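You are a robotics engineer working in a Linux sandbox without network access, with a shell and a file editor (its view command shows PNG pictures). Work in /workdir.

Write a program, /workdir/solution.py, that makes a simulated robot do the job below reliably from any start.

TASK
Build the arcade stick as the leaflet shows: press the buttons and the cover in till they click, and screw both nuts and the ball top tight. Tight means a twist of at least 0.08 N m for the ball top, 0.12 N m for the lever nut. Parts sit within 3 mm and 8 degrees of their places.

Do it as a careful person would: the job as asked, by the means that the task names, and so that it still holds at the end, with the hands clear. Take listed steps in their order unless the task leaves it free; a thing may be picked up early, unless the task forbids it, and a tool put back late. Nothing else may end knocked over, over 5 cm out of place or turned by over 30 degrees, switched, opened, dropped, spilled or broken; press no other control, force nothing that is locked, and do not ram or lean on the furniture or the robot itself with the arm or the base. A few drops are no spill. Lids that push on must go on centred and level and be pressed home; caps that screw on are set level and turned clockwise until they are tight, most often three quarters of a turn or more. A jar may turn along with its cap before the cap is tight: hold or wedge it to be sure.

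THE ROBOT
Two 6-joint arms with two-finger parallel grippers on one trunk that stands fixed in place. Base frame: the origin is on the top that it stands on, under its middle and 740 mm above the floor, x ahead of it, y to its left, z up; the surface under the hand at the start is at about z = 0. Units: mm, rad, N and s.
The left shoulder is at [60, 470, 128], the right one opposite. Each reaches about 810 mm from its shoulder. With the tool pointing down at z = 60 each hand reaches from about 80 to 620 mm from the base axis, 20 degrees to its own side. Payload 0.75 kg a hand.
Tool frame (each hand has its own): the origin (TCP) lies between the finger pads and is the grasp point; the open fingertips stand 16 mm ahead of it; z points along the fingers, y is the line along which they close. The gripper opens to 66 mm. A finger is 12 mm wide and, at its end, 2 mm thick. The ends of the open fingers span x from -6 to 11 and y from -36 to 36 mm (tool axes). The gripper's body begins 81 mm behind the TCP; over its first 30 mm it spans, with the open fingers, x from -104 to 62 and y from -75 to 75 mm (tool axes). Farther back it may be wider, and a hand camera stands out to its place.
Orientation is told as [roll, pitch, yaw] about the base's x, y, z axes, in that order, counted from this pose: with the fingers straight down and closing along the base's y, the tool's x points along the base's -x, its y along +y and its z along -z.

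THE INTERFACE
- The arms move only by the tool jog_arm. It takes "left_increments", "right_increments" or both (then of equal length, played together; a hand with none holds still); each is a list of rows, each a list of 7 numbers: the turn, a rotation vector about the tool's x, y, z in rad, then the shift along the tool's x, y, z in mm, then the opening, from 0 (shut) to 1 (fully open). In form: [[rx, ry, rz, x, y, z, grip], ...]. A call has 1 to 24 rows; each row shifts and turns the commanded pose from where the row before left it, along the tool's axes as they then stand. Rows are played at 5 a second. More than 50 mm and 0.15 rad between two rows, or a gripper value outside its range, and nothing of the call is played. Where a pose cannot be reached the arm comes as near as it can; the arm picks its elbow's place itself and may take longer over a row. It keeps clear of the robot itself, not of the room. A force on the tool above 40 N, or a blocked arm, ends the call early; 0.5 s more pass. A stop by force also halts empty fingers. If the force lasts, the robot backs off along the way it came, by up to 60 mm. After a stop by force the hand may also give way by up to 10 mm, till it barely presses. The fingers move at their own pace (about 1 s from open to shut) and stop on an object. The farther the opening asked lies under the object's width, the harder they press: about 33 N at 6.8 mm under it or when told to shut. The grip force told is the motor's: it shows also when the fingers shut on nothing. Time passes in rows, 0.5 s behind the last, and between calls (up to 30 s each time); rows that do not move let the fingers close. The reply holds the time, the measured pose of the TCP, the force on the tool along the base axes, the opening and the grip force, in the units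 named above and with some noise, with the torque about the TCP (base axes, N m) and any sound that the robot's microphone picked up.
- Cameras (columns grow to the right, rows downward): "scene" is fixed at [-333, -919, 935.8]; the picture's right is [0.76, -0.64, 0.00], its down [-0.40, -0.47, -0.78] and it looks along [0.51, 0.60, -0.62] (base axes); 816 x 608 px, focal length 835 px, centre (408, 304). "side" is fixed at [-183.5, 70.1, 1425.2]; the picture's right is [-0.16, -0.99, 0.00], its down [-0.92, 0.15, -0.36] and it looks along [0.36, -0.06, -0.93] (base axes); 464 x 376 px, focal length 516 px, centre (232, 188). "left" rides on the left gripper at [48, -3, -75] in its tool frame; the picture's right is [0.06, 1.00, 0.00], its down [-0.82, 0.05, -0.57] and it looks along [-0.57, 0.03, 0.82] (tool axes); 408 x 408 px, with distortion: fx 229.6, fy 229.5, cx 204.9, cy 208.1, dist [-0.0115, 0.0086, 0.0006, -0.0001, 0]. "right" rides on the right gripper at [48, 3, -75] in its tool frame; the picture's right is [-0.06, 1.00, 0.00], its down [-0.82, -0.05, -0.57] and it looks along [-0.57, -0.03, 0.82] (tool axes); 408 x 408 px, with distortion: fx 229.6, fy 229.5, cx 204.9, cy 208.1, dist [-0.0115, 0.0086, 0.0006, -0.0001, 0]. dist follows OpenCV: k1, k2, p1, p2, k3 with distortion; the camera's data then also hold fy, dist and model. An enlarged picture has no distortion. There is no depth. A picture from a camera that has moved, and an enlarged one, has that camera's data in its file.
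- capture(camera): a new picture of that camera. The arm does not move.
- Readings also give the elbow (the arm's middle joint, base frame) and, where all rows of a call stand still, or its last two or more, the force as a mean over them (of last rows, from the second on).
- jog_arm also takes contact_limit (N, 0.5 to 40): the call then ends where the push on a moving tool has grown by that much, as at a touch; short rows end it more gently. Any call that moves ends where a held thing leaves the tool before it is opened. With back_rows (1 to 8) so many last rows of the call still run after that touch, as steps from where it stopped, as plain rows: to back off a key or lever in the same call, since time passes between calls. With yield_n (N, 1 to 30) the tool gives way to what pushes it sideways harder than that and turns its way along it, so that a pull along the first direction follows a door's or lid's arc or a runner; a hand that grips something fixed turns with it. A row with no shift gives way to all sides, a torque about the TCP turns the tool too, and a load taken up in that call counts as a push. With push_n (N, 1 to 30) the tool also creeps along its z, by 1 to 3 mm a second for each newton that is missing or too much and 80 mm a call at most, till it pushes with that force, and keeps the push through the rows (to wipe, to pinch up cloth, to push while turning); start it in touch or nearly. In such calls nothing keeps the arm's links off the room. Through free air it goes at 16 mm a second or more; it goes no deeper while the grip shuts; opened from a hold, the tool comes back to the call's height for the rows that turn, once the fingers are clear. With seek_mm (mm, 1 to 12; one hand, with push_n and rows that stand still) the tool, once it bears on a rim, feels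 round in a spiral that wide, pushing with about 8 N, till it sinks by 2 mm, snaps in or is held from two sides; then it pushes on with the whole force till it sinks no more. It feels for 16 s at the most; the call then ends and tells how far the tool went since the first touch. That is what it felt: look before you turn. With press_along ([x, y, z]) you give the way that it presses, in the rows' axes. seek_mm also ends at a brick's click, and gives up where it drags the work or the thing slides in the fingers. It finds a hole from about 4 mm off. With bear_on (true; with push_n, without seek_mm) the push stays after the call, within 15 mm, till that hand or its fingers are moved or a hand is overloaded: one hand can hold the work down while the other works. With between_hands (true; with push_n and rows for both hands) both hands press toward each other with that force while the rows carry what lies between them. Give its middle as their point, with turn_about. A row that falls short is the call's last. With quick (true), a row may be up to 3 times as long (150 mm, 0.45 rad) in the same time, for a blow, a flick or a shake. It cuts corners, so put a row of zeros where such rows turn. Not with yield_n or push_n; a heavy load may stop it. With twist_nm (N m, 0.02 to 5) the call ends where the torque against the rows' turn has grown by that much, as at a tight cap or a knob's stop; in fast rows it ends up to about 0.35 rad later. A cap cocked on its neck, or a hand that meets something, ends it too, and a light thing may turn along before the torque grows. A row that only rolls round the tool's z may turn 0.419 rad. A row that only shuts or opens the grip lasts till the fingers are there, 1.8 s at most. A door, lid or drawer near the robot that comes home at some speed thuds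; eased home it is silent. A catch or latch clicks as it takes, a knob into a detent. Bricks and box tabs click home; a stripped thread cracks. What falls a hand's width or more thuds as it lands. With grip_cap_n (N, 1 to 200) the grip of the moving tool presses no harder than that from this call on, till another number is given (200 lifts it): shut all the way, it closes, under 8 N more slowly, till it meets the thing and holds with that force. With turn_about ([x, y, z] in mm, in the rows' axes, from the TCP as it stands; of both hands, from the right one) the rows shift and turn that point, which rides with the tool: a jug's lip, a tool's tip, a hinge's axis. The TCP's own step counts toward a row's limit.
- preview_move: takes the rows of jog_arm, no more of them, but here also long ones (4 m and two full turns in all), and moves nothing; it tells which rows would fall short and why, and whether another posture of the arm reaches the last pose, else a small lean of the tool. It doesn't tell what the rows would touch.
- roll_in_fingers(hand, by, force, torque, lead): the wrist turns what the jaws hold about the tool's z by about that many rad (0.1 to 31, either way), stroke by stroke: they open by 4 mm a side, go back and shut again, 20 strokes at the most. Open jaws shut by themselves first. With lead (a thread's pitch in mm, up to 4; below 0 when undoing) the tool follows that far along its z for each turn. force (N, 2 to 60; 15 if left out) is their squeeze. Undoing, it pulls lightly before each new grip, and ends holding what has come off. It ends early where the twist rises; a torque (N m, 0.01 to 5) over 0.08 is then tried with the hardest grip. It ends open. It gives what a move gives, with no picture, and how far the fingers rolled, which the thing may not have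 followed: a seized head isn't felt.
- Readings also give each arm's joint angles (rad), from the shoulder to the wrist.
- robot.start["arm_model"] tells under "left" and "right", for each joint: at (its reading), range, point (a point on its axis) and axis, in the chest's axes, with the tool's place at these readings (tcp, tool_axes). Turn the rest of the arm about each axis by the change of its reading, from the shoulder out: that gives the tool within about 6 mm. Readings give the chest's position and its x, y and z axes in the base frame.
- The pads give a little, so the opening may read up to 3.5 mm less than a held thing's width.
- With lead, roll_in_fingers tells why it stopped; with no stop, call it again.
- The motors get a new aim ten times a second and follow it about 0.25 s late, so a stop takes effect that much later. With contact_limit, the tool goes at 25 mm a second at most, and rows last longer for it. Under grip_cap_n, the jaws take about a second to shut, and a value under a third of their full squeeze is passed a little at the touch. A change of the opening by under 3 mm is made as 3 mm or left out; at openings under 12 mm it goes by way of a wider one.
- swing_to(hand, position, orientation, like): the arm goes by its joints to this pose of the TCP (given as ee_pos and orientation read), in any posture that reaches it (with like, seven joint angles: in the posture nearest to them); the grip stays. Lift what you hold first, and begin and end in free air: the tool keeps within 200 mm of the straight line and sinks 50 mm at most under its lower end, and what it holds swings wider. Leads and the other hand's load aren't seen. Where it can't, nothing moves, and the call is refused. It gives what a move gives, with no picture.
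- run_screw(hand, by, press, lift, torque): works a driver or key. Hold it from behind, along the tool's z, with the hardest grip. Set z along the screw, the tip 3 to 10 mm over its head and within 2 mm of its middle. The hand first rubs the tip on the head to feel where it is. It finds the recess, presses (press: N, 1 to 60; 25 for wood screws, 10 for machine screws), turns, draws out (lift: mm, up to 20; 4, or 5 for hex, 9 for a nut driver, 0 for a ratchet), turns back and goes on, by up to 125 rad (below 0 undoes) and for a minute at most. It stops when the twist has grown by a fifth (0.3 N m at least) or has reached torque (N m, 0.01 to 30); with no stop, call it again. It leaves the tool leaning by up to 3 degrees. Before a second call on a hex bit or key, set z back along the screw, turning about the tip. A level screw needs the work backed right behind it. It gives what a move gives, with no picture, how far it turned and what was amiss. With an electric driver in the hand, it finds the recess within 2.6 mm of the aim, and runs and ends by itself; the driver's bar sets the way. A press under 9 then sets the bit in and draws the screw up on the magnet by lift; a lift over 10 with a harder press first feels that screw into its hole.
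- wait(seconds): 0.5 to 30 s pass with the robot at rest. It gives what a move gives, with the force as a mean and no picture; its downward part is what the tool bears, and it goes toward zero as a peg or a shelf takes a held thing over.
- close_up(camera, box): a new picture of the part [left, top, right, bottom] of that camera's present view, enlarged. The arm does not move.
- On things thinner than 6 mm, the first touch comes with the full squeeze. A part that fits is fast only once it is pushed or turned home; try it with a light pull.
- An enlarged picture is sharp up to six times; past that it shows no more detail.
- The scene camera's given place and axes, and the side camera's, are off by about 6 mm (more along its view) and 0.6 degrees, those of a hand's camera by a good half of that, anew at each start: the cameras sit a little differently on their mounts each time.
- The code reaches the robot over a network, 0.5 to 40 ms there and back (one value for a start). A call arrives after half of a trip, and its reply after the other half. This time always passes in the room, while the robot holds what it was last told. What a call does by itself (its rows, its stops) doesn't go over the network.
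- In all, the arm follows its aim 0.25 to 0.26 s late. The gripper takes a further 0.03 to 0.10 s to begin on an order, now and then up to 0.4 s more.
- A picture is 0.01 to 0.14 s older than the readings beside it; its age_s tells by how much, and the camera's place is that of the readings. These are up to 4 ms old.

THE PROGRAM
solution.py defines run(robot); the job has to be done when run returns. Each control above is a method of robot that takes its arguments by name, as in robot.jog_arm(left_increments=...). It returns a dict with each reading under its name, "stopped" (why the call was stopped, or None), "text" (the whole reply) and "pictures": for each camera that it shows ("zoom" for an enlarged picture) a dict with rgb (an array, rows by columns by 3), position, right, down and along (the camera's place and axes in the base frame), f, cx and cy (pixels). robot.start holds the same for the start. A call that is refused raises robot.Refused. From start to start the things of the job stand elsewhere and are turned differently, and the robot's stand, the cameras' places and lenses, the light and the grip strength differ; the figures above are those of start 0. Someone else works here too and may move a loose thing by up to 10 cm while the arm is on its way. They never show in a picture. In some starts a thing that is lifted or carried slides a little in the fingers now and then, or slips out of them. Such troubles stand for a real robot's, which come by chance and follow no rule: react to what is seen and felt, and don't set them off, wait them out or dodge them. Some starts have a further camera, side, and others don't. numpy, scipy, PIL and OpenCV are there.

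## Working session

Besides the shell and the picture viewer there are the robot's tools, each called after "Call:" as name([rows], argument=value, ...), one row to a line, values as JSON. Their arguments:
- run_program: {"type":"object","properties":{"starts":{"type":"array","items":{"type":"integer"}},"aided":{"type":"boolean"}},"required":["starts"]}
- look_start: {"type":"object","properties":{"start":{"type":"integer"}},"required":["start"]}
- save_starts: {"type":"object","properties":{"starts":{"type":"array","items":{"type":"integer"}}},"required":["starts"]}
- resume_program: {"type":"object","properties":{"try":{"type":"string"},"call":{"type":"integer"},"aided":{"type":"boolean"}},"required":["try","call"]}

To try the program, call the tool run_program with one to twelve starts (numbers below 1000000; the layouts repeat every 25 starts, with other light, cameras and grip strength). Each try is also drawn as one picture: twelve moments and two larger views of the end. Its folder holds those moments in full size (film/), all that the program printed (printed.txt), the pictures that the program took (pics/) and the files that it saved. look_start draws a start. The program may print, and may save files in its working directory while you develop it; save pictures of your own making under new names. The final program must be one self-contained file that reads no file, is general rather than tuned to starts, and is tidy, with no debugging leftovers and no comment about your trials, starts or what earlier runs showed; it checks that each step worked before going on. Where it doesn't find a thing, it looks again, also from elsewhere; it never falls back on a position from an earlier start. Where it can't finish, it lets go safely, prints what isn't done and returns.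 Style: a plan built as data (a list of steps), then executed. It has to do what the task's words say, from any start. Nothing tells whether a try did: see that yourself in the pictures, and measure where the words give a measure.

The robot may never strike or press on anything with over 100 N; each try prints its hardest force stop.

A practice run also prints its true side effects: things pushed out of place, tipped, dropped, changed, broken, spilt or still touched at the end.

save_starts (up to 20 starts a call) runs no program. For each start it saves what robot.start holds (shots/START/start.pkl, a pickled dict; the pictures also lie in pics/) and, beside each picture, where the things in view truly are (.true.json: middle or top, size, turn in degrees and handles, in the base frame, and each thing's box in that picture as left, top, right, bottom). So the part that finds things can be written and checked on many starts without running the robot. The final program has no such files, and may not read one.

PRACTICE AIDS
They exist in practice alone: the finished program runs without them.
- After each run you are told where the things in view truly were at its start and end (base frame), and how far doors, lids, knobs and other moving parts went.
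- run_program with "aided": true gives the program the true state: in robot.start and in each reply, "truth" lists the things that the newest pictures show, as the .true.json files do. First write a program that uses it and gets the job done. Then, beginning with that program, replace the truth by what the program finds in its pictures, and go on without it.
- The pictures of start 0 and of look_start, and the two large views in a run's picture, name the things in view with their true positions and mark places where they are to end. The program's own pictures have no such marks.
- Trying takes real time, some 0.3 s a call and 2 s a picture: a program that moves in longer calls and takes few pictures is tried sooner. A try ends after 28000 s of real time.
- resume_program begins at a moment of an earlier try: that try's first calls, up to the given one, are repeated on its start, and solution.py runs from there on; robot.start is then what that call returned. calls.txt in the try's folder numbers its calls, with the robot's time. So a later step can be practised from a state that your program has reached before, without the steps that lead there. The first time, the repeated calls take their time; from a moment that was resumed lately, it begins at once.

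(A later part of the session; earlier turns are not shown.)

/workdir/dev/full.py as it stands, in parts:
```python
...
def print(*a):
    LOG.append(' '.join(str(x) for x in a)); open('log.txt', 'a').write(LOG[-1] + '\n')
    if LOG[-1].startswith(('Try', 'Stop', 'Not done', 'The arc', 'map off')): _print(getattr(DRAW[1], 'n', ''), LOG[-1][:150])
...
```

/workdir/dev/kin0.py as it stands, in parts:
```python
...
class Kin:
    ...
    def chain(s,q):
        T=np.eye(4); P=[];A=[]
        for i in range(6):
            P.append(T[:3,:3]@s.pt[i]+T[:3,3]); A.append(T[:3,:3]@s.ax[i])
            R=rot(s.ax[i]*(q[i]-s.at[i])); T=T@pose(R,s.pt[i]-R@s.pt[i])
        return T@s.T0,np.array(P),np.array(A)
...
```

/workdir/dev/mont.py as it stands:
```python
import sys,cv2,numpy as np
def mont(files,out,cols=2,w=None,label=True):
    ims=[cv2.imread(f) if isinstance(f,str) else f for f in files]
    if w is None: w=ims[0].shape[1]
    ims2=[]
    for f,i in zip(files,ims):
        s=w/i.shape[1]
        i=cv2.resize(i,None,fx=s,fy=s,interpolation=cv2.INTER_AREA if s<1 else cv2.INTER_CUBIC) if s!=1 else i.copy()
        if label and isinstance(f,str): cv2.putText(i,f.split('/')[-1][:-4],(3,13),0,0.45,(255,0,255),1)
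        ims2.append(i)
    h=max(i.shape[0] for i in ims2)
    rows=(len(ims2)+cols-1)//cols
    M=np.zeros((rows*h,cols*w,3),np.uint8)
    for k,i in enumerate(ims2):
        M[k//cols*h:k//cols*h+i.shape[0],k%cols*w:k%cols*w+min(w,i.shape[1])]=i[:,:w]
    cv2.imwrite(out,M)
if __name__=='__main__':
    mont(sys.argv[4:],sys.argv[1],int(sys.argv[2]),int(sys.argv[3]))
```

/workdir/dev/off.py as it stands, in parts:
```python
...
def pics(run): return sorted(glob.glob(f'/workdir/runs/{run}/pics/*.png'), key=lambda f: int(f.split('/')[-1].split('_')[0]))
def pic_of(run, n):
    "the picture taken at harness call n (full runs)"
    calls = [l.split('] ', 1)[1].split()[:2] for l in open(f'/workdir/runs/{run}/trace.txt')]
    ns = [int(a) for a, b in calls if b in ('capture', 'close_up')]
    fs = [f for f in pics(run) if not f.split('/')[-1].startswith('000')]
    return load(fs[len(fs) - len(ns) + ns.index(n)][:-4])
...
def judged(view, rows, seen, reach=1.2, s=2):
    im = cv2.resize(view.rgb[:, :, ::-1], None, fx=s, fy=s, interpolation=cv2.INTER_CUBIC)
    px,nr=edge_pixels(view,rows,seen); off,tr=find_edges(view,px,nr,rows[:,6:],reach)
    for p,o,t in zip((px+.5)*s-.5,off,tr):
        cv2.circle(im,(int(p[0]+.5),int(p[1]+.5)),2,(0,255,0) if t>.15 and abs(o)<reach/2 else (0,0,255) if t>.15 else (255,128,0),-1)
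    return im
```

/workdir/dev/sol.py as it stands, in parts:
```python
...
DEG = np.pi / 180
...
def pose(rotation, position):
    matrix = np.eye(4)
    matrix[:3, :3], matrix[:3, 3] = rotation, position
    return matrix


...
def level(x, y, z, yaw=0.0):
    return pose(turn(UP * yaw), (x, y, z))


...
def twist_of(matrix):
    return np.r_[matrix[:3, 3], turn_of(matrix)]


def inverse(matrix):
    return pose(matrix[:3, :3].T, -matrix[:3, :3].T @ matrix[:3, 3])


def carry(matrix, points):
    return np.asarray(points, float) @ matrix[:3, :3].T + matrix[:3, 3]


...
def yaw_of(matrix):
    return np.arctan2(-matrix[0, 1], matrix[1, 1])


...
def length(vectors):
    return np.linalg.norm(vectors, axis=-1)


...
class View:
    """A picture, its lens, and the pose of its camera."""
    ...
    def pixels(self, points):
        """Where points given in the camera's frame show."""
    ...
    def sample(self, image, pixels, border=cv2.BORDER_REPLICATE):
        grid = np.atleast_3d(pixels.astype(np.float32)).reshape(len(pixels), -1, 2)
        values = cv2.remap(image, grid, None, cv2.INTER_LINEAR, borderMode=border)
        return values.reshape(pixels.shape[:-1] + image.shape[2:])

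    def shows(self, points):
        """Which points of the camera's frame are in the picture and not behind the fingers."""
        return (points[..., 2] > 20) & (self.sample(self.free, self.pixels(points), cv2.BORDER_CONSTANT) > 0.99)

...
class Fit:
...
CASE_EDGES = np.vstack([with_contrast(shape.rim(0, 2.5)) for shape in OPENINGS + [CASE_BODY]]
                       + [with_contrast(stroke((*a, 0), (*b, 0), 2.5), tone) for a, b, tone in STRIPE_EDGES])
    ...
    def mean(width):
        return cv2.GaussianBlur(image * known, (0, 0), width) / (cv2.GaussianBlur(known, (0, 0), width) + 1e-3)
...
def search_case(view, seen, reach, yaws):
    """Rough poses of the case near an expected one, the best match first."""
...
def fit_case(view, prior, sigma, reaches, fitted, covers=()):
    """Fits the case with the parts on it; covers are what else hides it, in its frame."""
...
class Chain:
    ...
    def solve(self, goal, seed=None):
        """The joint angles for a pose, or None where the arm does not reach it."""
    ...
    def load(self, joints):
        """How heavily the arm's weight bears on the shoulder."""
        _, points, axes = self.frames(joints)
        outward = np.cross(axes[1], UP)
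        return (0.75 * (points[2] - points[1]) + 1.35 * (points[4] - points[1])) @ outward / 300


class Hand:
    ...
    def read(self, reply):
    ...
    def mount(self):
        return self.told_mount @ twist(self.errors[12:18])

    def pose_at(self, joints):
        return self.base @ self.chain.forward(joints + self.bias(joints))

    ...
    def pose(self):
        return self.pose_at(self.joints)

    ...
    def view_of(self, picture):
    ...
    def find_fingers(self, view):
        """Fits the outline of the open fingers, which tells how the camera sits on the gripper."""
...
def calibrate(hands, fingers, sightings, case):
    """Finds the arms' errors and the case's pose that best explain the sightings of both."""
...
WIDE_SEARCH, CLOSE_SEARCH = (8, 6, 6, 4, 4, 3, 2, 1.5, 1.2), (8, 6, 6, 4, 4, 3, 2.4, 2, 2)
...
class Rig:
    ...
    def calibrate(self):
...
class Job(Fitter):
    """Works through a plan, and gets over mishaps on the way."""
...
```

```bash
cd /workdir && cat src/h_fit.py src/i_job.py; cat dev/harness.py dev/dbg.py dev/full.py dev/off.py
```

```text
# ---------------------------------------------------------------- fitting parts to the case

RELAY_COST = 14.0
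AIMS = [(0, 0), (0, 0), (1.1, 0), (-1.1, 0), (0, 1.1), (0, -1.1), (2, 0), (-2, 0)]
TWIST_MARGIN = 0.12
THREAD_PITCH = 1.0


@dataclass
class Step:
    kind: Kind
    method: str             # lay, click or screw
    seat: np.ndarray        # on the case, or on the part named as the base
    entry: float            # how far over the seat the part first meets anything
    release: float = 0.0    # how far over the seat the fingers let go
    base: Kind = None
    twist: float = 0.0      # what a screwed part is tightened to
    stroke: float = 0.0     # how far the wrist may turn there


class Fitter(Handler):
    """Brings parts to their seats, fastens them and checks them."""

    def seat_of(self, step):
        bases = [thing.pose for thing in self.room.fitted if thing.kind is step.base]
        return bases[0] @ step.seat if bases else step.seat

    def seating(self, hand, step, in_hand):
        """The best turn of a part on its seat, as a cost and the part's pose on the case."""
        form, seat = step.kind.form, self.room.case @ self.seat_of(step)
        tips = carry(seat @ inverse(in_hand), UP * TIP)[2]
        cost, placed = self.placing(hand, form, in_hand, seat, np.arange(0, 6.28, form.symmetry or 15 * DEG),
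                                    (max(step.release, CASE_HEIGHT + 3 - tips), step.entry + 30), step.stroke)
        return cost, None if placed is None else inverse(self.room.case) @ placed

    def choose(self, step):
        """The best grasp of a part for a step, and whether its hand can go on to the seat with it."""
        form, best, seatings = step.kind.form, (np.inf, None), {}
        for pitch in PITCHES:
            if best[0] < abs(pitch) * PITCH_COST + 2:
                break
            for thing in self.room.parts(step.kind):
                for grasp in (grasp for hand in self.hands for grasp in self.grasps(hand, thing, pitch)):
                    key = grasp.hand, pitch, form.symmetry and yaw_of(grasp.on_part)
                    if key not in seatings:
                        seatings[key] = self.seating(grasp.hand, step, inverse(grasp.on_part))[0]
                    cost = grasp.cost + min(seatings[key], RELAY_COST) + 20 * max(0.0, 0.2 - thing.merit)
                    best = cheapest([best, (cost, (grasp, seatings[key] < RELAY_COST))])
        if best[1] is None:
            raise Trouble(f"no {step.kind.name} is within reach")
        return best[1]

    def fetch(self, step):
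        """Gives a hand that holds the part of a step so that it can seat it."""
        for _ in range(4):
            grasp, direct = self.choose(step)
            note("grasp", grasp.hand.side, grasp.thing.place, grasp.cost, grasp.opening, tilt_of(grasp.on_part) / DEG, direct)
            self.pick(grasp)
            if direct:
                return grasp.hand
            upright = [inverse(step.kind.form.grasp(yaw, 0)) for yaw in step.kind.form.grip_yaws[:2]]
            self.put_down(grasp.hand, min(self.hands, key=lambda hand: min(self.seating(hand, step, way)[0] for way in upright)))
        raise Trouble(f"no hand gets a good hold of the {step.kind.name}")

    def find_case(self, hand, view, seated=None):
        """The pose of the case as this hand's camera sees it; a part that is held, or just seated, hides some of it."""
        room = self.room
        covers = [] if seated is None else [(seated.pose, seated.kind.form.solids)]
        covers += [(inverse(room.case) @ hand.pose @ hand.held.pose, hand.held.kind.form.solids)] if hand.held else []
        into, sigma = inverse(view.pose) @ room.case, (4, 4, 2, 0.2 * DEG, 0.2 * DEG, 1 * DEG)
        fit = fit_case(view, into, sigma, CLOSE_SEARCH[2:], room.fitted, covers)
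        if fit.share < 0.6 or length((fit.seen - into)[:3, 3]) > 2.5:
            starts = [fit.seen] + [into @ shift(*spot) for spot in spots(12, 0)[::2]]
            fit = max((fit_case(view, start, sigma, CLOSE_SEARCH, room.fitted, covers) for start in starts), key=lambda fit: fit.share)
        change = twist_of(inverse(into) @ fit.seen)
        note("  case", change[:3], change[3:] / DEG, fit.matched, fit.tried)
        if fit.share < (0.4 if length((fit.seen - into)[:3, 3]) < 5 else 0.55):
            raise CaseLost("the case is not where it was")
        room.place_case(view.pose @ fit.seen)
        return view.pose @ fit.seen

    def hover(self, hand, step):
        """Brings the held part high over its seat; gives its pose there on the case."""
        placed = self.seating(hand, step, hand.held.pose)[1]
        if placed is None:
            raise Trouble(f"the {hand.side} hand cannot seat the {step.kind.name}")
        self.travel(hand, hand.reach(raised(self.room.case @ placed, step.entry + 30) @ inverse(hand.held.pose)))
        self.feel(hand, (0.5, 0.5, 0.5))
        return placed

    def line_up(self, hand, step, placed, aim):
        """Brings the held part just over its seat; gives the pose of the tool with the part seated."""
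        case = self.find_case(hand, hand.look())
        for tolerance in (0.6, 0.7, 0.8, 1.0, 1.2):
            hand.go(hand.line(raised(case @ placed, step.entry + 3.5) @ inverse(hand.held.pose) @ shift(*aim, 0), 8))
            case = self.find_case(hand, hand.look())
            tool = case @ placed @ inverse(hand.held.pose) @ shift(*aim, 0)
            note("off", hand.miss(tool) - UP * step.entry)
            if length(hand.miss(tool)[:2]) < tolerance:
                break
        return tool

    def sink(self, hand, step, tool):
        """Lowers the part into its seat; tells whether it went in."""
        for depth in np.linspace(step.entry, step.release, int((step.entry - step.release) / 9) + 2)[1:]:
            hand.follow(hand.line(raised(tool, depth - 1), 3))
            note("down", depth, hand.miss(tool), hand.reading("force"))
            if hand.miss(tool)[2] > depth + 2.5:
                return False
        return True

    def start_thread(self, hand, step, tool):
        """Turns the part on its thread under a light push; a pull tells whether the thread has taken."""
        hand.follow(hand.line(raised(tool, step.entry - 4), 2))
        note("touch", hand.miss(tool), hand.reading("force"))
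        axis, path = shift(*(tool @ hand.held.pose)[:3, 3]), [hand.joints]
        for t in eased(step.stroke / 0.13):
            turned = axis @ level(0, 0, step.entry - 4, -t * step.stroke) @ inverse(axis) @ tool
            path.append(hand.joints_for(turned, path[-1]))
        hand.follow(path[1:])
        low = hand.pose
        note("turned", hand.miss(turned), hand.reading("force"))
        for pull in (2.0, 4.0, 7.0):
            hand.follow(hand.line(raised(low, pull), 2))
            note("pulled", hand.miss(low), hand.reading("force"))
            if hand.reading("force")[2] < -8:
                hand.follow(hand.line(low, 2))
                return True
        return False

    def insert(self, hand, step):
        """Leaves the held part on its seat, or started on its thread; gives its pose on the case."""
        for aim in AIMS:
            placed = self.hover(hand, step)
            tool = self.line_up(hand, step, placed, aim)
            if (self.start_thread if step.method == "screw" else self.sink)(hand, step, tool):
                self.let_go(hand, step.entry - step.release + 30)
                return placed
            hand.follow(hand.line(raised(pose(hand.pose[:3, :3], tool[:3, 3]), step.entry + 8), 6))
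        raise Trouble(f"the {step.kind.name} does not go onto its seat")

    def inspect(self, hand, step, placed):
        """Looks at a seat; gives the pose on the case of the part that is there, or None."""
        form = step.kind.form
        hand.grip = 1.0
        tool = tool_pose(carry(self.room.case @ placed, UP * max(form.height, -placed[2, 3])) + UP * 45, yaw_of(hand.pose))
        self.travel(hand, hand.reach(tool, hand.joints))
        case = self.find_case(hand, hand.look(), Thing(step.kind, placed))
        view = hand.look(AHEAD_BOX)
        into = inverse(view.pose) @ case
        covers = [(into @ place, solids) for place, solids in self.room.on_case()]
        covers += [(into, [CASE_BODY])] * (step.kind is not BOARD)
        heights = np.arange(0, (step.entry if step.method == "screw" else 0) + 1, 2.5)
        fit = max((search_form(view, form, into @ raised(placed, height), loose_sigma(form, 0.2 * DEG), 2, covers)
                   for height in heights), key=lambda fit: fit.matched)
        note("seated", twist_of(inverse(into @ placed) @ fit.seen) / [1, 1, 1, DEG, DEG, DEG], fit.matched, fit.tried,
             step.kind.has_colour(*colours_of(view, form, fit.seen)))
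        doubt = (0.2, 0.2, 6) if step.method == "screw" else (2, 2, 0.3)
        return inverse(into) @ weigh(form, fit.seen, into @ placed, doubt) if fit.share > 0.5 else None

    def press(self, hand, step, placed):
        """Presses on the part with shut fingers till it snaps in."""
        top = carry(self.room.case @ placed, UP * step.kind.form.height)
        tool = pose(hand.pose[:3, :3], top) @ shift(-PAD_MIDDLE, 0, -TIP)
        hand.set_opening(0)
        hand.settle(raised(tool, 9), 1.8)
        hand.follow(hand.line(raised(tool, -2), 3))
        for force in (9, 15, 21, 26, 31):
            if not hand.snaps:
                hand.push(force - 6, force)
                note("push", force, hand.miss(tool), hand.reading("force"), hand.snaps)
        hand.go(hand.line(raised(tool, 25), 10))
        if not hand.snaps:
            raise Trouble(f"the {step.kind.name} did not click")

    def screw(self, hand, step, placed):
        """Runs a started part down its thread and tightens it."""
        form, opening = step.kind.form, step.kind.form.grip_width + 8
        # The wrist's axis stands a little off the thread's, which keeps the part away from the edge of the pads.
        middle = np.array([np.cos(step.stroke / 2), np.sin(step.stroke / 2), 0])
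        on_part = tool_pose(UP * (TIP + 3.5), 0) @ shift(*middle * -5 * max(0.0, middle[0]))
        turned = self.seating(hand, step, inverse(on_part))[1]
        if turned is None:
            raise Trouble(f"the {hand.side} hand cannot turn the {step.kind.name}")
        hand.grip = opening / FULL_OPENING
        over = step.entry + form.height
        self.travel(hand, hand.reach(raised(self.room.case @ turned @ on_part, over + 6)))
        tool = self.find_case(hand, hand.look(), Thing(step.kind, placed)) @ turned @ on_part
        left = (inverse(self.seat_of(step)) @ placed)[2, 3]
        hand.settle(raised(tool, over), 1.3)
        hand.settle(raised(tool, max(left, 0)), 1.3, 5.0, (1, 1, 0.5))
        hand.relax()
        wrist = hand.joints[5]
        while left > -5:
            goal = raised(tool, max(left, 0))
            note("left", left, hand.miss(goal), hand.reading("force"))
            if length(hand.miss(goal)[:2]) > 4:
                raise Trouble(f"the fingers have wandered off the {step.kind.name}")
            angle = hand.strokes(step.stroke, goal[:3, 3])
            note("     ", angle, hand.miss(goal), hand.reading("force"), hand.reading("wrist_torque")[2], hand.width)
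            if not hand.holds(form):
                raise Trouble(f"the {step.kind.name} is not between the fingers")
            hand.wind_back(wrist, opening)
            if angle is None:
                tight = hand.tighten(step.twist + TWIST_MARGIN) and hand.holds(form)
                hand.wind_back(hand.joints[5] if tight else wrist, opening)
                if tight:
                    hand.rise(over + 10, 7.0)
                    return
            left -= THREAD_PITCH * (angle or 1.0) / (2 * np.pi)
        raise Trouble(f"the {step.kind.name} does not get tight")


# ---------------------------------------------------------------- the job

ATTEMPTS = 8


class Defeat(Exception):
    """A step cannot be done."""


class Job(Fitter):
    """Works through a plan, and gets over mishaps on the way."""

    def search(self, kind):
        """Looks for a kind of which the map holds no part."""
        for thing in self.room.surplus():
            if not self.room.parts(kind):
                self.look_round(thing.place, kind)
        for aside in (35, -35):
            if not self.room.parts(kind):
                self.survey(aside)
        if not self.room.parts(kind):
            raise Defeat(f"no {kind.name} is to be seen")

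    def recover(self, hand, trouble):
        """Gets the hand clear, and finds again what is lost."""
        held = hand.held
        if held is None or not hand.holds(held.kind.form):
            hand.held = None
            hand.set_opening(max(hand.width + 8, 30))
        place = hand.pose[:3, 3]
        if self.gap(hand, [hand.joints], hand.width, hand.held) < 15:
            hand.rise(50)
        if held is not None and hand.held is None:
            self.look_round(place * (1, 1, 0), held.kind)
        if isinstance(trouble, CaseLost):
            self.search_for_case(hand)

    def carry_out(self, step):
        placed = None
        for hand in self.hands:
            hand.snaps = 0
        for _ in range(ATTEMPTS):
            try:
                if placed is None:
                    if self.busy.held is None:
                        self.search(step.kind)
                        self.fetch(step)
                    placed = self.insert(self.busy, step)
                found = self.inspect(self.busy, step, placed)
                if found is None:
                    placed = None
                    raise Trouble(f"the {step.kind.name} is not on its seat")
                if step.method != "lay":
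                    (self.press if step.method == "click" else self.screw)(self.busy, step, found)
                self.room.fitted.append(Thing(step.kind, found if step.method == "lay" else placed))
                return
            except Trouble as trouble:
                print(f"Trying again: {trouble}")
                with suppress(Trouble):
                    self.recover(self.busy, trouble)
        raise Defeat(f"the {step.kind.name} could not be fitted")

    def withdraw(self):
        """Sets down what is still held, and takes both hands away from the work."""
        for hand in self.busy, self.other(self.busy):
            with suppress(Trouble):
                if hand.held is not None:
                    self.put_down(hand, hand)
            with suppress(Trouble):
                self.park(hand)


def note(*words):
    pass


def seat(spot, z):
    return level(*spot, z)


LEVER_SPOT, BOARD_SPOT = (LEVER_POCKET.x, LEVER_POCKET.y), (BOARD_POCKET.x, BOARD_POCKET.y)
PLAN = ([Step(BOARD, "lay", seat(BOARD_SPOT, -23.2), 23), Step(COVER, "click", seat(BOARD_SPOT, -7), 7, 3)]
        + [Step(WHITE, "click", seat(hole, -17), 17, 6) for hole in SMALL_HOLES]
        + [Step(kind, "click", seat(hole, -17), 17, 6)
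           for kind, hole in zip((RED, RED, YELLOW, YELLOW, GREEN, GREEN, BLUE, BLUE), LARGE_HOLES)]
        + [Step(LEVER, "lay", seat(LEVER_SPOT, -27.2), 27.2)]
        + [Step(NUT, "screw", seat(stud, 2.2), 5, twist=0.12, stroke=4 * ROLL_STEP) for stud in STUDS]
        + [Step(kind, "lay", shift(0, 0, 29.3), 40, base=LEVER) for kind in (SLEEVE, DISC)]
        + [Step(BALL, "screw", shift(0, 0, 61.3), 8, base=LEVER, twist=0.08, stroke=10 * ROLL_STEP)])


def run(robot):
    job = Job(robot)
    try:
        job.calibrate()
        job.survey()
        for step in PLAN:
            job.carry_out(step)
    except (Trouble, Defeat, robot.Refused) as reason:
        print(f"Stopped: {reason}")
    job.withdraw()
    left = [step.kind.name for step in PLAN[len(job.room.fitted):]]
    print(f"Not done: {', '.join(left)}" if left else "The arcade stick is built.")


import pickle, time, os, sys, traceback
np.set_printoptions(precision=2, suppress=True, linewidth=200)
class Counter:
    def __init__(self, robot, n=0):
        self._r, self.n, self.start, self.Refused = robot, n, robot.start, getattr(robot, 'Refused', Exception)
        self.trace = open('trace.txt', 'w')
    def __getattr__(self, name):
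        f = getattr(self._r, name)
        def call(**k):
            self.n += 1
            t0 = time.time(); r = f(**k); dt = time.time() - t0; gap = t0 - self.__dict__.get('last', t0); self.last = time.time()
            self.trace.write(f'[{gap:.1f}+{dt:.1f}s c={r.get("clock")}] ')
            if name not in ('capture', 'close_up'):
                side = k.get('hand') or ('left' if 'left_increments' in k else 'right')
                t = r.get('text', '')
                extra = [l for l in t.split('\n') if l and not l.startswith(('left_', 'right_', 'clock', 'chest'))]
                self.trace.write(f"{self.n} {name} {side} rows={len(k.get(side + '_increments', []))} p={r[side + '_ee_pos']} F={r[side + '_force']} w={r[side + '_width']} g={r[side + '_finger_force']} stop={r['stopped']} {extra}\n")
            else:
                self.trace.write(f"{self.n} {name} {k}\n")
            self.trace.flush()
            return r
        return call
def _names():
    return {id(v): k for k, v in globals().items() if isinstance(v, (Kind, Form)) or (isinstance(v, type) and v.__module__ == Kind.__module__)} | {id(k.form): k.name for k in KINDS}
def dump(obj, f):
    names = _names()
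    class P(pickle.Pickler):
        def persistent_id(self, o): return 'ROBOT' if isinstance(o, Counter) else names.get(id(o))
    with open(f, 'wb') as o: P(o).dump(obj)
def undump(f, robot=None):
    forms = {k.name: k.form for k in KINDS}
    class U(pickle.Unpickler):
        def persistent_load(self, k): return robot if k == 'ROBOT' else forms.get(k) or globals()[k]
    return U(open(f, 'rb')).load()
def checkpoint(job, label=''):
    robot = job.hands[0].robot
    for h in job.hands: h.reply = {k: v for k, v in h.reply.items() if k != 'pictures'}
    dump(job, f'ck_{robot.n}.pkl'); label and print(f'[ck {robot.n}] {label}')
def restore(robot, name, n):
    robot = Counter(robot, n)
    return undump(f'/workdir/runs/{name}/ck_{n}.pkl', robot)
def overlay(view, items, name):
    s = 2
    im = cv2.resize(view.rgb[:, :, ::-1], None, fx=s, fy=s, interpolation=cv2.INTER_CUBIC)
    for rows, seen in items:
        for p in (view.pixels(carry(seen, rows[:, :3])) + .5) * s - .5:
            cv2.circle(im, (int(p[0] + .5), int(p[1] + .5)), 1, (255, 0, 255), -1)
    cv2.imwrite(name + '.jpg', im)

_fit_edges = fit_edges
DRAW = [False, 0]
PENDING = {}
def fit_edges(view, edges, prior, sigma, reaches, start=None):
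    fit = _fit_edges(view, edges, prior, sigma, reaches, start)
    if DRAW[0] and sys._getframe(2).f_code.co_name not in ('detect', 'find_fallen'):
        if not hasattr(view, 'name'): view.name = f'o{DRAW[1].n:04d}'
        if fit.share > getattr(view, 'best', -1):
            view.best = fit.share; PENDING[view.name] = view, [(edges(fit.seen), fit.seen)]
    return fit
def flush():
    for name, (view, items) in PENDING.items(): overlay(view, items, name)
    PENDING.clear()
_checkpoint = checkpoint
def checkpoint(job, label=''):
    flush(); _checkpoint(job, label)
def upgrade(job, draw=True):
    job.__class__ = Job
    job.busy = getattr(job, 'busy', job.hands[0])
    for h in job.hands:
        h.snaps = getattr(h, 'snaps', 0); h.anchored = getattr(h, 'anchored', h.command is not None)
        if len(h.learnt) == 2: h.learnt = h.learnt[[0, 1, 1, 0, 0]]; h.way = h.way.astype(int)
    DRAW[:] = draw, job.hands[0].robot
    return job
def note(*words):
    if words[0] == 'lag': return open('lag.txt', 'a').write(' '.join(str(w) for w in (getattr(DRAW[1], "n", ""), *words)) + '\n')
    print(f'{getattr(DRAW[1], "n", "")}  ', *[round(float(w), 2) if isinstance(w, (float, np.floating)) else w for w in words])
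def steps(job, ks):
    for k in ks:
        print(f'== step {k} {PLAN[k].kind.name}'); t = time.time()
        job.carry_out(PLAN[k])
        checkpoint(job, f'step {k} done, {time.time() - t:.0f} s real, clock {job.busy.reply["clock"]}')
_run = run
_carry = Job.carry_out
def _step(job, step):
    k = PLAN.index(step) if False else [s is step for s in PLAN].index(True)
    if k == 0:
        DRAW[:] = True, job.hands[0].robot
        n = [t.kind for t in job.room.loose]
        print('map off:', {kind.name: n.count(kind) for kind in KINDS if n.count(kind) != kind.count})
        checkpoint(job, 'surveyed')
    print(f'== step {k} {step.kind.name}'); t = time.time()
    _carry(job, step)
    checkpoint(job, f'step {k} done, {time.time() - t:.0f} s real, clock {job.busy.reply["clock"]}')
Job.carry_out = _step
_print = print
LOG = []
def print(*a):
    LOG.append(' '.join(str(x) for x in a)); open('log.txt', 'a').write(LOG[-1] + '\n')
    if LOG[-1].startswith(('Try', 'Stop', 'Not done', 'The arc', 'map off')): _print(getattr(DRAW[1], 'n', ''), LOG[-1][:150])
def run(robot):
    _run(Counter(robot))
_recover = Job.recover
def _rec(job, *a):
    checkpoint(job, 'trouble'); _recover(job, *a)
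Job.recover = _rec
# offline access to checkpoints and pictures of a dev run
import sys, glob, json; sys.path.insert(0, '/workdir/dev')
exec(open('/workdir/dev/sol.py').read()); exec(open('/workdir/dev/harness.py').read())
from util import load, mont
def ck(run, n): return undump(f'/workdir/runs/{run}/ck_{n}.pkl')
def pics(run): return sorted(glob.glob(f'/workdir/runs/{run}/pics/*.png'), key=lambda f: int(f.split('/')[-1].split('_')[0]))
def pic_of(run, n):
    "the picture taken at harness call n (full runs)"
    calls = [l.split('] ', 1)[1].split()[:2] for l in open(f'/workdir/runs/{run}/trace.txt')]
    ns = [int(a) for a, b in calls if b in ('capture', 'close_up')]
    fs = [f for f in pics(run) if not f.split('/')[-1].startswith('000')]
    return load(fs[len(fs) - len(ns) + ns.index(n)][:-4])
def drawn(view, items):
    overlay(view, items, '/workdir/v/_o'); return cv2.imread('/workdir/v/_o.jpg')
def vw(job, run, n, side, width=None):
    h=job.hands[side]; p=pic_of(run,n); h.joints=h.chain.solve(View(p).told@inverse(h.told_mount),h.joints)
    if width is None:
        import re
        for l in open(f'/workdir/runs/{run}/trace.txt'):
            w=l.split('] ',1)[1].split()
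            if int(w[0])>n: break
            if w[2]==h.side: width=float(re.search(r' w=([\d.]+)',l)[1])
    h.width=width; return h.view_of(p)
def judged(view, rows, seen, reach=1.2, s=2):
    im = cv2.resize(view.rgb[:, :, ::-1], None, fx=s, fy=s, interpolation=cv2.INTER_CUBIC)
    px,nr=edge_pixels(view,rows,seen); off,tr=find_edges(view,px,nr,rows[:,6:],reach)
    for p,o,t in zip((px+.5)*s-.5,off,tr):
        cv2.circle(im,(int(p[0]+.5),int(p[1]+.5)),2,(0,255,0) if t>.15 and abs(o)<reach/2 else (0,0,255) if t>.15 else (255,128,0),-1)
    return im
```

```bash
cd /workdir && cat > /tmp/a.py <<'EOF'
exec(open('/workdir/dev/off.py').read())
for run in ('036_start59','036_start62'):
    print(open(f'/workdir/runs/{run}/trace.txt').read()[:3000])
    fs=pics(run); print([f.split('/')[-1] for f in fs])
    ims=[cv2.imread(f) for f in fs if 'left' in f][:12]
    mont(ims,f'/workdir/v/cal_{run[-2:]}.jpg',4)
EOF
python3 /tmp/a.py; cat dev/util.py
```

```text
[0.0+0.5s c=None] 1 capture {'camera': 'left'}
[0.1+0.7s c=None] 2 capture {'camera': 'right'}
[0.1+0.7s c=1.0] 3 swing_to right rows=0 p=[279.5, -79.7, 283.9] F=[0.7, 2.1, -0.3] w=66.0 g=0.1 stop=None []
[0.0+2.4s c=4.1] 4 jog_arm right rows=13 p=[329.8, -399.2, 241.3] F=[4.2, 2.2, 2.1] w=66.0 g=0.1 stop=None ["right joints allow a turn about the tool's z of: [2.793, -3.316]"]
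[0.0+0.5s c=4.8] 5 swing_to left rows=0 p=[383.1, 242.8, 230.9] F=[-0.8, 0.1, -0.7] w=66.0 g=0.0 stop=None []
[0.0+1.9s c=7.4] 6 jog_arm left rows=10 p=[268.2, 29.2, 260.3] F=[-3.2, 6.4, -4.4] w=66.0 g=0.0 stop=None ["left joints allow a turn about the tool's z of: [4.189, -1.92]"]
[0.0+0.9s c=None] 7 capture {'camera': 'left'}
[0.8+2.6s c=10.9] 8 jog_arm left rows=11 p=[271.7, -10.7, 195.3] F=[-1.5, 3.5, -0.2] w=66.0 g=0.0 stop=None ["left joints allow a turn about the tool's z of: [4.887, -1.047]"]
[0.0+0.6s c=None] 9 capture {'camera': 'left'}
[0.3+2.3s c=14.2] 10 jog_arm left rows=12 p=[312.8, 81.5, 143.8] F=[3.2, -6.2, 1.1] w=66.0 g=0.1 stop=None ["left joints allow a turn about the tool's z of: [4.014, -2.094]"]
[0.0+0.6s c=None] 11 capture {'camera': 'left'}
[0.2+1.7s c=16.9] 12 jog_arm left rows=10 p=[182.9, 133.4, 244.6] F=[0.6, -2.6, 2.2] w=66.0 g=0.0 stop=None ["left joints allow a turn about the tool's z of: [3.491, -2.443]"]
[0.0+0.4s c=None] 13 capture {'camera': 'left'}
[0.7+3.1s c=21.3] 14 jog_arm left rows=18 p=[285.0, 182.5, 252.2] F=[0.0, -0.5, 1.9] w=66.0 g=0.0 stop=None ["left joints allow a turn about the tool's z of: [1.92, -4.189]"]
[0.0+0.9s c=None] 15 capture {'camera': 'left'}
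[0.3+1.8s c=23.9] 16 jog_arm left rows=9 p=[322.2, 96.9, 224.3] F=[-3.5, 3.3, -2.2] w=66.0 g=0.0 stop=None ["left joints allow a turn about the tool's z of: [1.571, -4.538]"]
[0.0+0.6s c=None] 17 capture {'camera': 'left'}
[0.6+1.9s c=26.5] 18 jog_arm left rows=9 p=[256.8, -10.5, 201.8] F=[-3.3, 7.5, -3.5] w=66.0 g=0.0 stop=None ["left joints allow a turn about the tool's z of: [1.745, -4.189]"]
[0.0+0.9s c=None] 19 capture {'camera': 'left'}
[0.4+2.5s c=30.1] 20 jog_arm left rows=14 p=[294.9, -25.4, 160.7] F=[-2.2, 4.8, -1.3] w=66.0 g=0.1 stop=None ["left joints allow a turn about the tool's z of: [2.967, -3.142]"]
[0.0+0.7s c=None] 21 capture {'camera': 'left'}
[0.3+1.6s c=32.7] 22 jog_arm left rows=9 p=[256.5, 33.3, 171.6] F=[3.7, -7.4, 1.1] w=66.0 g=0.0 stop=None ["left joints allow a turn about the tool's z of: [2.618, -3.491]"]
[0.0+0.4s c=None] 23 capture {'camera': 'left'}
[0.3+2.1s c=36.3] 24 jog_arm left rows=14 p=[317.4, 390.8, 241.7] F=[3.4, -0.3, 2.0] w=66.0 g=0.1 stop=None ["left joints allow a turn about the tool's z of: [3.316, -2.793]"]

['000_scene.png', '000_left.png', '000_right.png', '000_side.png', '001_left.png', '002_right.png', '008_left.png', '010_left.png', '013_left.png', '015_left.png', '018_left.png', '020_left.png', '023_left.png', '025_left.png', '028_left.png']
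[0.0+0.7s c=None] 1 capture {'camera': 'left'}
[0.2+0.6s c=None] 2 capture {'camera': 'right'}
[0.1+0.6s c=1.0] 3 swing_to right rows=0 p=[302.1, -184.9, 286.9] F=[0.7, -0.1, 0.0] w=66.0 g=0.1 stop=None []
[0.0+1.8s c=3.6] 4 jog_arm right rows=10 p=[329.8, -399.9, 240.7] F=[4.2, 1.4, 2.8] w=66.0 g=0.0 stop=None ["right joints allow a turn about the tool's z of: [2.793, -3.316]"]
[0.0+0.6s c=4.3] 5 swing_to left rows=0 p=[338.8, 103.9, 229.0] F=[0.1, -0.4, 0.1] w=66.0 g=0.1 stop=None []
[0.0+1.4s c=6.3] 6 jog_arm left rows=7 p=[268.3, 31.0, 261.3] F=[-3.0, 7.8, -4.9] w=66.0 g=0.1 stop=None ["left joints allow a turn about the tool's z of: [4.189, -1.92]"]
[0.0+0.8s c=None] 7 capture {'camera': 'left'}
[1.1+2.3s c=9.7] 8 jog_arm left rows=10 p=[284.0, -11.3, 195.9] F=[-2.5, 4.9, -1.9] w=66.0 g=0.0 stop=None ["left joints allow a turn about the tool's z of: [4.887, -1.047]"]
[0.0+0.5s c=None] 9 capture {'camera': 'left'}
[0.2+2.2s c=12.9] 10 jog_arm left rows=12 p=[330.6, 64.9, 146.9] F=[5.4, -6.5, 1.1] w=66.0 g=0.0 stop=None ["left joints allow a turn about the tool's z of: [4.014, -2.094]"]
[0.0+0.8s c=None] 11 capture {'camera': 'left'}
[0.3+1.8s c=15.7] 12 jog_arm left rows=10 p=[204.1, 113.8, 246.0] F=[0.8, -2.8, 2.3] w=66.0 g=0.1 stop=None ["left joints allow a turn about the tool's z of: [3.491, -2.618]"]
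[0.0+0.4s c=None] 13 capture {'camera': 'left'}
[0.3+2.9s c=20.0] 14 jog_arm left rows=17 p=[304.4, 163.2, 252.6] F=[-0.7, -0.9, 2.3] w=66.0 g=0.0 stop=None ["left joints allow a turn about the tool's z of: [1.92, -4.189]"]
[0.0+0.6s c=None] 15 capture {'camera': 'left'}
[0.3+2.0s c=22.8] 16 jog_arm left rows=10 p=[341.9, 78.8, 227.9] F=[-4.6, 5.3, -3.8] w=66.0 g=0.1 stop=None ["left joints allow a turn about the tool's z of: [1.571, -4.363]"]
[0.0+0.4s c=None] 17 capture {'camera': 'left'}
[0.5+2.3s c=25.7] 18 jog_arm left rows=10 p=[271.0, -14.5, 205.7] F=[-2.4, 4.1, -1.4] w=66.0 g=0.0 stop=None ["left joints allow a turn about the tool's z of: [1.745, -4.363]"]
[0.0+0.5s c=None] 19 capture {'camera': 'left'}
[0.5+2.6s c=29.3] 20 jog_arm left rows=14 p=[296.6, -16.9, 159.3] F=[-4.6, 8.2, -3.4] w=66.0 g=0.1 stop=None ["left joints allow a turn about the tool's z of: [2.793, -3.142]"]
[0.0+0.4s c=None] 21 capture {'camera': 'left'}
[0.3+1.7s c=31.6] 22 jog_arm left rows=7 p=[272.4, 18.1, 174.0] F=[3.8, -9.3, 1.9] w=66.0 g=0.1 stop=None ["left joints allow a turn about the tool's z of: [2.443, -3.491]"]
[0.0+0.7s c=None] 23 capture {'camera': 'left'}
[0.2+3.1s c=35.4] 24 jog_arm left rows=15 p=[314.7, 388.8, 244.6] F=[4.2, -1.7, 1.6] w=66.0 g=0.0 stop=None ["left joints allow a turn about the tool's z of: [3.316, -2.793]"]

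['000_scene.png', '000_left.png', '000_right.png', '000_side.png', '001_left.png', '002_right.png', '008_left.png', '010_left.png', '013_left.png', '015_left.png', '018_left.png', '020_left.png', '023_left.png', '025_left.png', '028_left.png']
import cv2,json,numpy as np,sys,pickle
sys.path.insert(0,'/workdir/dev')
from mont import mont
def load(f):
    p=json.load(open(f+'.json')); p={k:(np.array(v) if isinstance(v,list) else v) for k,v in p.items()}
    p['rgb']=cv2.imread(f+'.png')[:,:,::-1].copy(); return p
def save(f,rgb): cv2.imwrite(f,np.ascontiguousarray(np.clip(rgb,0,255).astype(np.uint8)[:,:,::-1]) if rgb.ndim==3 else rgb)
def unpack(d):
    import sol
    v=sol.View(dict(rgb=d['rgb'],f=d['focal'][0],fy=d['focal'][1],cx=d['centre'][0]+.5,cy=d['centre'][1]+.5,dist=d['dist'],right=[1,0,0],down=[0,1,0],along=[0,0,1],position=[0,0,0]))
    v.pose=d['pose']; v.free=d['free'].astype(np.float32); v.joints=d['joints']; return v
def truth(s):
    import glob
    T={}
    for f in glob.glob(f'/workdir/shots/{s%25}/pics/*.true.json')+glob.glob(f'/workdir/shots/{s%25+25}/pics/*.true.json'):
        for t in json.load(open(f))['things']: T[(t['name'],*t['centre'][:2])]=t
    return list(T.values())
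```

View /workdir/v/cal_59.jpg

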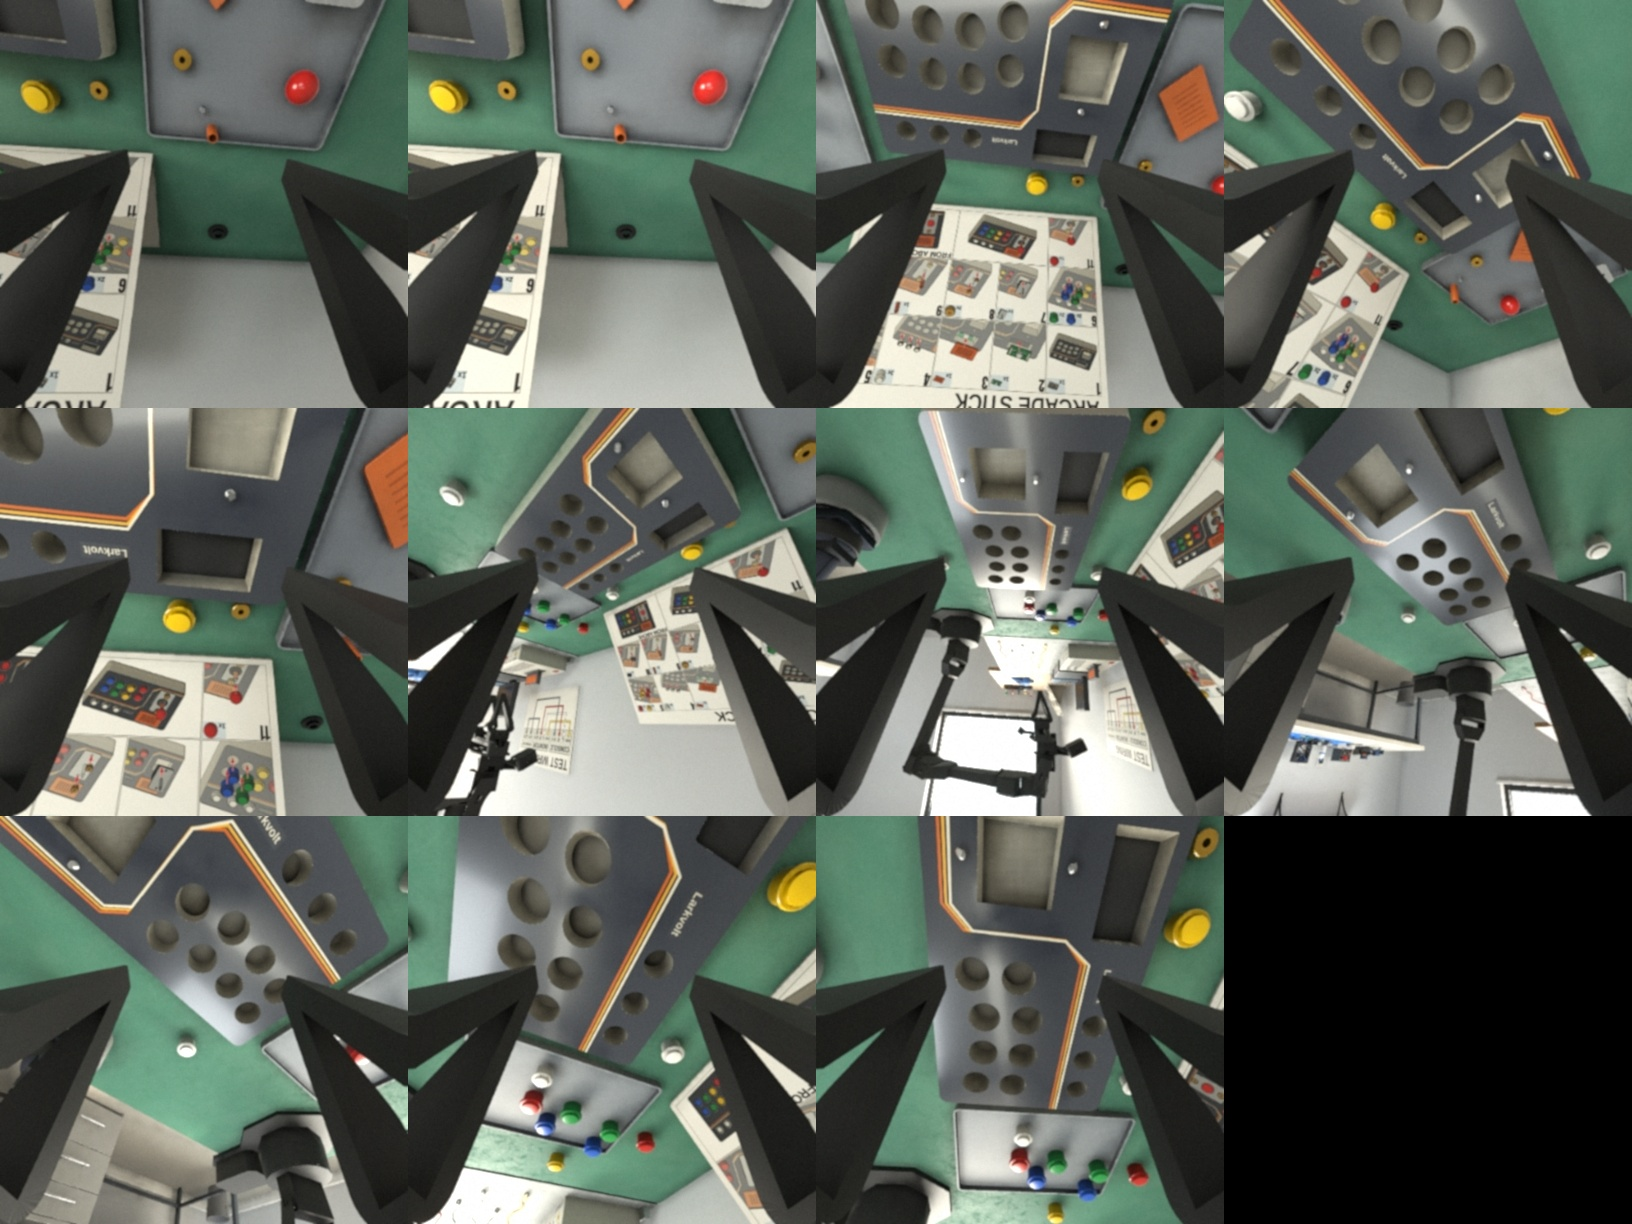

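```bash
cd /workdir && cat > /tmp/a.py <<'EOF'
exec(open('/workdir/dev/off.py').read())
import pickle
class R: pass
for run,s in (('036_start59',9),('036_start62',12),('036_start53',3)):
    r=R(); r.start=pickle.load(open(f'/workdir/shots/{s}/start.pkl','rb'))
    job=Job(r); h=job.hands[0]
    ims=[]
    for n in range(7,24,2):
        p=pic_of(run,n); v=View(p); h.joints=h.chain.solve(v.told@inverse(h.told_mount)); 
        if h.joints is None: print('no ik'); continue
        view=h.view_of(p); view.pose=view.told
        trials = search_case(view, inverse(view.pose) @ job.room.case, 110, np.arange(-20, 21, 2.5) * DEG)
        fits = [fit_case(view, trial, (30, 30, 30, 0.1, 0.1, 0.1), WIDE_SEARCH, []) for trial in trials[:3]]
        b=max(fits,key=lambda f:f.matched)
        f2=fit_case(view,b.seen,(30,30,30,.1,.1,.1),(2,2),[])
        w=view.pose@b.seen
        print(run,n,[(f.matched,f.tried) for f in fits],round(b.share,2),round(f2.share,2),w[:3,3],yaw_of(w)/DEG)
        rows=CASE_EDGES[view.shows(carry(b.seen,CASE_EDGES[:,:3]))]
        ims.append(judged(view,rows,b.seen))
    mont(ims[:6],f'/workdir/v/calj_{run[-2:]}.jpg',3)
EOF
python3 /tmp/a.py
```

```text
036_start59 7 [(727, 1043), (709, 1013), (717, 1040)] 0.7 0.83 [258.5    8.56  51.64] -93.01623810327192
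036_start59 9 [(645, 946), (604, 893), (638, 935)] 0.68 0.82 [264.79   3.73  52.78] -92.97870033688046
036_start59 11 [(278, 421), (273, 415), (278, 422)] 0.66 0.78 [262.46   5.11  55.46] -91.94547076109366
036_start59 13 [(646, 1141), (653, 1140), (668, 1141)] 0.59 0.8 [264.3   13.41  36.97] -91.26320105900545
036_start59 15 [(714, 1322), (669, 1258), (720, 1323)] 0.54 0.69 [260.94  -1.97  58.73] -92.8684736923357
036_start59 17 [(524, 1011), (518, 1000), (526, 1019)] 0.52 0.65 [265.38   1.93  56.81] -92.93861679121656
036_start59 19 [(511, 909), (484, 870), (503, 887)] 0.56 0.73 [271.11   7.1   51.01] -93.17885411002197
036_start59 21 [(377, 632), (365, 615), (384, 640)] 0.6 0.76 [271.63  10.12  54.08] -93.05324130521865
036_start59 23 [(592, 1004), (582, 991), (566, 978)] 0.59 0.75 [267.46   8.42  51.87] -92.17221418505494
036_start62 7 [(673, 1094), (677, 1111), (679, 1102)] 0.62 0.76 [277.86  -8.99  46.72] -92.16454847874063
036_start62 9 [(569, 929), (578, 937), (555, 890)] 0.62 0.74 [284.96  -8.58  48.88] -92.38005534844694
036_start62 11 [(298, 451), (294, 455), (303, 460)] 0.66 0.79 [285.66 -14.37  53.9 ] -91.08281087591469
036_start62 13 [(610, 1133), (541, 1141), (630, 1135)] 0.56 0.75 [283.06  -7.34  32.11] -90.17712844812124
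036_start62 15 [(663, 1323), (664, 1323), (662, 1323)] 0.5 0.68 [271.71 -29.43  62.87] -92.50667276180073
036_start62 17 [(501, 1017), (502, 1023), (506, 1029)] 0.49 0.61 [273.78 -20.55  59.32] -92.60239517697909
036_start62 19 [(477, 916), (487, 919), (476, 916)] 0.53 0.68 [280.08 -10.3   48.49] -92.92242788874249
036_start62 21 [(420, 742), (432, 753), (423, 744)] 0.57 0.76 [286.01 -13.33  51.42] -91.80927844836465
036_start62 23 [(526, 1031), (509, 1039), (481, 1030)] 0.51 0.66 [281.66 -11.06  46.9 ] -91.67200574385191
036_start53 7 [(810, 996), (756, 926), (796, 969)] 0.81 0.93 [252.79 -20.55  53.3 ] -89.52202664670207
036_start53 9 [(808, 976), (780, 935), (802, 967)] 0.83 0.96 [258.13 -20.07  52.82] -89.59512445889125
036_start53 11 [(342, 423), (336, 411), (346, 424)] 0.82 0.95 [254.37 -20.6   54.8 ] -88.91316279618026
036_start53 13 [(887, 1138), (889, 1139), (891, 1145)] 0.78 0.94 [253.52 -20.5   49.18] -88.43271371604649
036_start53 15 [(1103, 1309), (1113, 1309), (1107, 1304)] 0.85 0.96 [252.91 -25.03  60.35] -88.77540455454374
036_start53 17 [(624, 1012), (645, 1019), (616, 997)] 0.63 0.87 [252.75 -22.61  57.54] -89.12857132955655
036_start53 19 [(759, 911), (744, 893), (755, 906)] 0.83 0.95 [255.58 -20.06  52.34] -89.78041859505483
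036_start53 21 [(513, 691), (495, 668), (504, 687)] 0.74 0.94 [256.88 -19.56  52.7 ] -89.41336604625262
036_start53 23 [(732, 951), (745, 976), (752, 971)] 0.77 0.91 [253.39 -21.14  52.55] -89.20512807506724
```

View /workdir/v/calj_62.jpg

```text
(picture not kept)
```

```bash
cd /workdir && cat > /tmp/a.py <<'EOF'
exec(open('/workdir/dev/off.py').read())
import pickle
old_find=find_edges
MIX=np.float32([[1/3,2,-1],[1/3,0,2],[1/3,-2,-1]])
def lin_find(view, pixels, normals, contrast, reach):
    offsets = np.arange(-int(4 * reach) - 3, int(4 * reach) + 4) * 0.5
    if not hasattr(view,'lin'): view.lin=cv2.GaussianBlur(view.rgb.astype(np.float32), (0, 0), 0.6) + 20
    rgb = view.sample(view.lin, pixels[:, None] + offsets[:, None] * normals[:, None])
    tones=(rgb/rgb.mean(1,keepdims=True))@MIX
    change, offsets = tones[:, 2:] - tones[:, :-2], offsets[1:-1]
    strength = np.where(contrast.any(1)[:, None], np.maximum((change * contrast[:, None]).sum(2), 0), length(change))
    peak = (strength[:, 1:-1] >= strength[:, :-2]) & (strength[:, 1:-1] > strength[:, 2:])
    score = (np.minimum(strength, 0.25 + 0.1 * strength) * np.exp(-0.5 * (offsets / reach) ** 2))[:, 1:-1] * peak
    row, best = np.arange(len(pixels)), score.argmax(1)
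    before, top, after = (strength[row, best + k] for k in range(3))
    fine = 0.25 * np.clip((before - after) / (before - 2 * top + after - 1e-9), -1, 1)
    return offsets[best + 1] + fine, peak[row, best] * np.clip((top - 0.02) / 0.1, 0, 1)
class R: pass
for run,s in (('036_start59',9),('036_start62',12),('036_start53',3),('036_start61',11),('036_start58',8)):
  for name,find_edges in (('log',old_find),('lin',lin_find)):
    r=R(); r.start=pickle.load(open(f'/workdir/shots/{s}/start.pkl','rb'))
    job=Job(r); h=job.hands[0]
    ims=[];sh=[];sight=[]
    p=pic_of(run,1); h.joints=h.chain.solve(View(p).told@inverse(h.told_mount)); ff=h.find_fingers(h.view_of(p))
    for n in range(7,24,2):
        p=pic_of(run,n); v=View(p); h.joints=h.chain.solve(v.told@inverse(h.told_mount)); 
        view=h.view_of(p); view.pose=view.told
        trials = search_case(view, inverse(view.pose) @ job.room.case, 110, np.arange(-20, 21, 2.5) * DEG)
        fits = [fit_case(view, trial, (30, 30, 30, 0.1, 0.1, 0.1), WIDE_SEARCH, []) for trial in trials[:3]]
        b=max(fits,key=lambda f:f.matched); sh.append(b.share); sight.append((h,view.joints,b))
        if n==7: w=view.pose@b.seen; case=level(*w[:2,3],50,yaw_of(w))
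        rows=CASE_EDGES[view.shows(carry(b.seen,CASE_EDGES[:,:3]))]
        ims.append(judged(view,rows,b.seen))
    case=calibrate([h],{h:ff},sight,case)
    res=np.array([twist_of(inverse(h.pose_at(j)@h.mount@f.seen)@case) for _,j,f in sight])
    print(run,name,np.array(sh),'rms',np.sqrt((res[:,:3]**2).mean(0)),np.sqrt((res[:,3:]**2).mean(0))/DEG, 'fingers',round(ff.share,2),h.errors[12:15])
    mont(ims[:6],f'/workdir/v/calj_{run[-2:]}.jpg',3)
EOF
python3 /tmp/a.py
```

```text
036_start59 log [0.7  0.68 0.66 0.59 0.54 0.52 0.56 0.6  0.59] rms [0.34 0.35 0.73] [0.28 0.3  0.1 ] fingers 0.97 [-0.44  1.84  3.24]
036_start59 lin [0.81 0.8  0.78 0.74 0.68 0.71 0.81 0.79 0.75] rms [0.2  0.17 0.35] [0.1  0.11 0.04] fingers 0.99 [-0.57  2.09  2.71]
036_start62 log [0.62 0.62 0.66 0.56 0.5  0.49 0.53 0.57 0.51] rms [0.72 0.52 0.92] [0.47 0.26 0.16] fingers 0.95 [ 0.81 -0.13 -3.91]
036_start62 lin [0.72 0.73 0.76 0.69 0.64 0.66 0.72 0.73 0.66] rms [0.6  0.4  0.56] [0.16 0.19 0.14] fingers 0.95 [ 0.74  0.07 -4.24]
036_start53 log [0.81 0.83 0.82 0.78 0.85 0.63 0.83 0.74 0.77] rms [0.26 0.17 0.39] [0.11 0.1  0.06] fingers 0.97 [1.25 0.46 1.58]
036_start53 lin [0.89 0.94 0.93 0.92 0.95 0.88 0.95 0.91 0.89] rms [0.21 0.12 0.26] [0.07 0.04 0.04] fingers 0.98 [1.22 0.61 1.33]
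036_start61 log [0.73 0.72 0.78 0.75 0.64 0.63 0.66 0.63 0.69] rms [0.32 0.3  0.34] [0.18 0.15 0.08] fingers 0.97 [-2.97  3.76  7.07]
036_start61 lin [0.88 0.86 0.95 0.86 0.89 0.91 0.93 0.89 0.87] rms [0.3  0.23 0.08] [0.09 0.07 0.04] fingers 0.97 [-3.03  3.9   6.85]
036_start58 log [0.67 0.68 0.76 0.62 0.57 0.5  0.56 0.53 0.55] rms [0.3  0.31 0.55] [0.34 0.27 0.15] fingers 0.99 [-1.31  1.31  1.67]
036_start58 lin [0.8  0.8  0.88 0.8  0.78 0.8  0.87 0.81 0.79] rms [0.15 0.17 0.24] [0.1  0.1  0.05] fingers 0.99 [-1.39  1.47  1.22]
```

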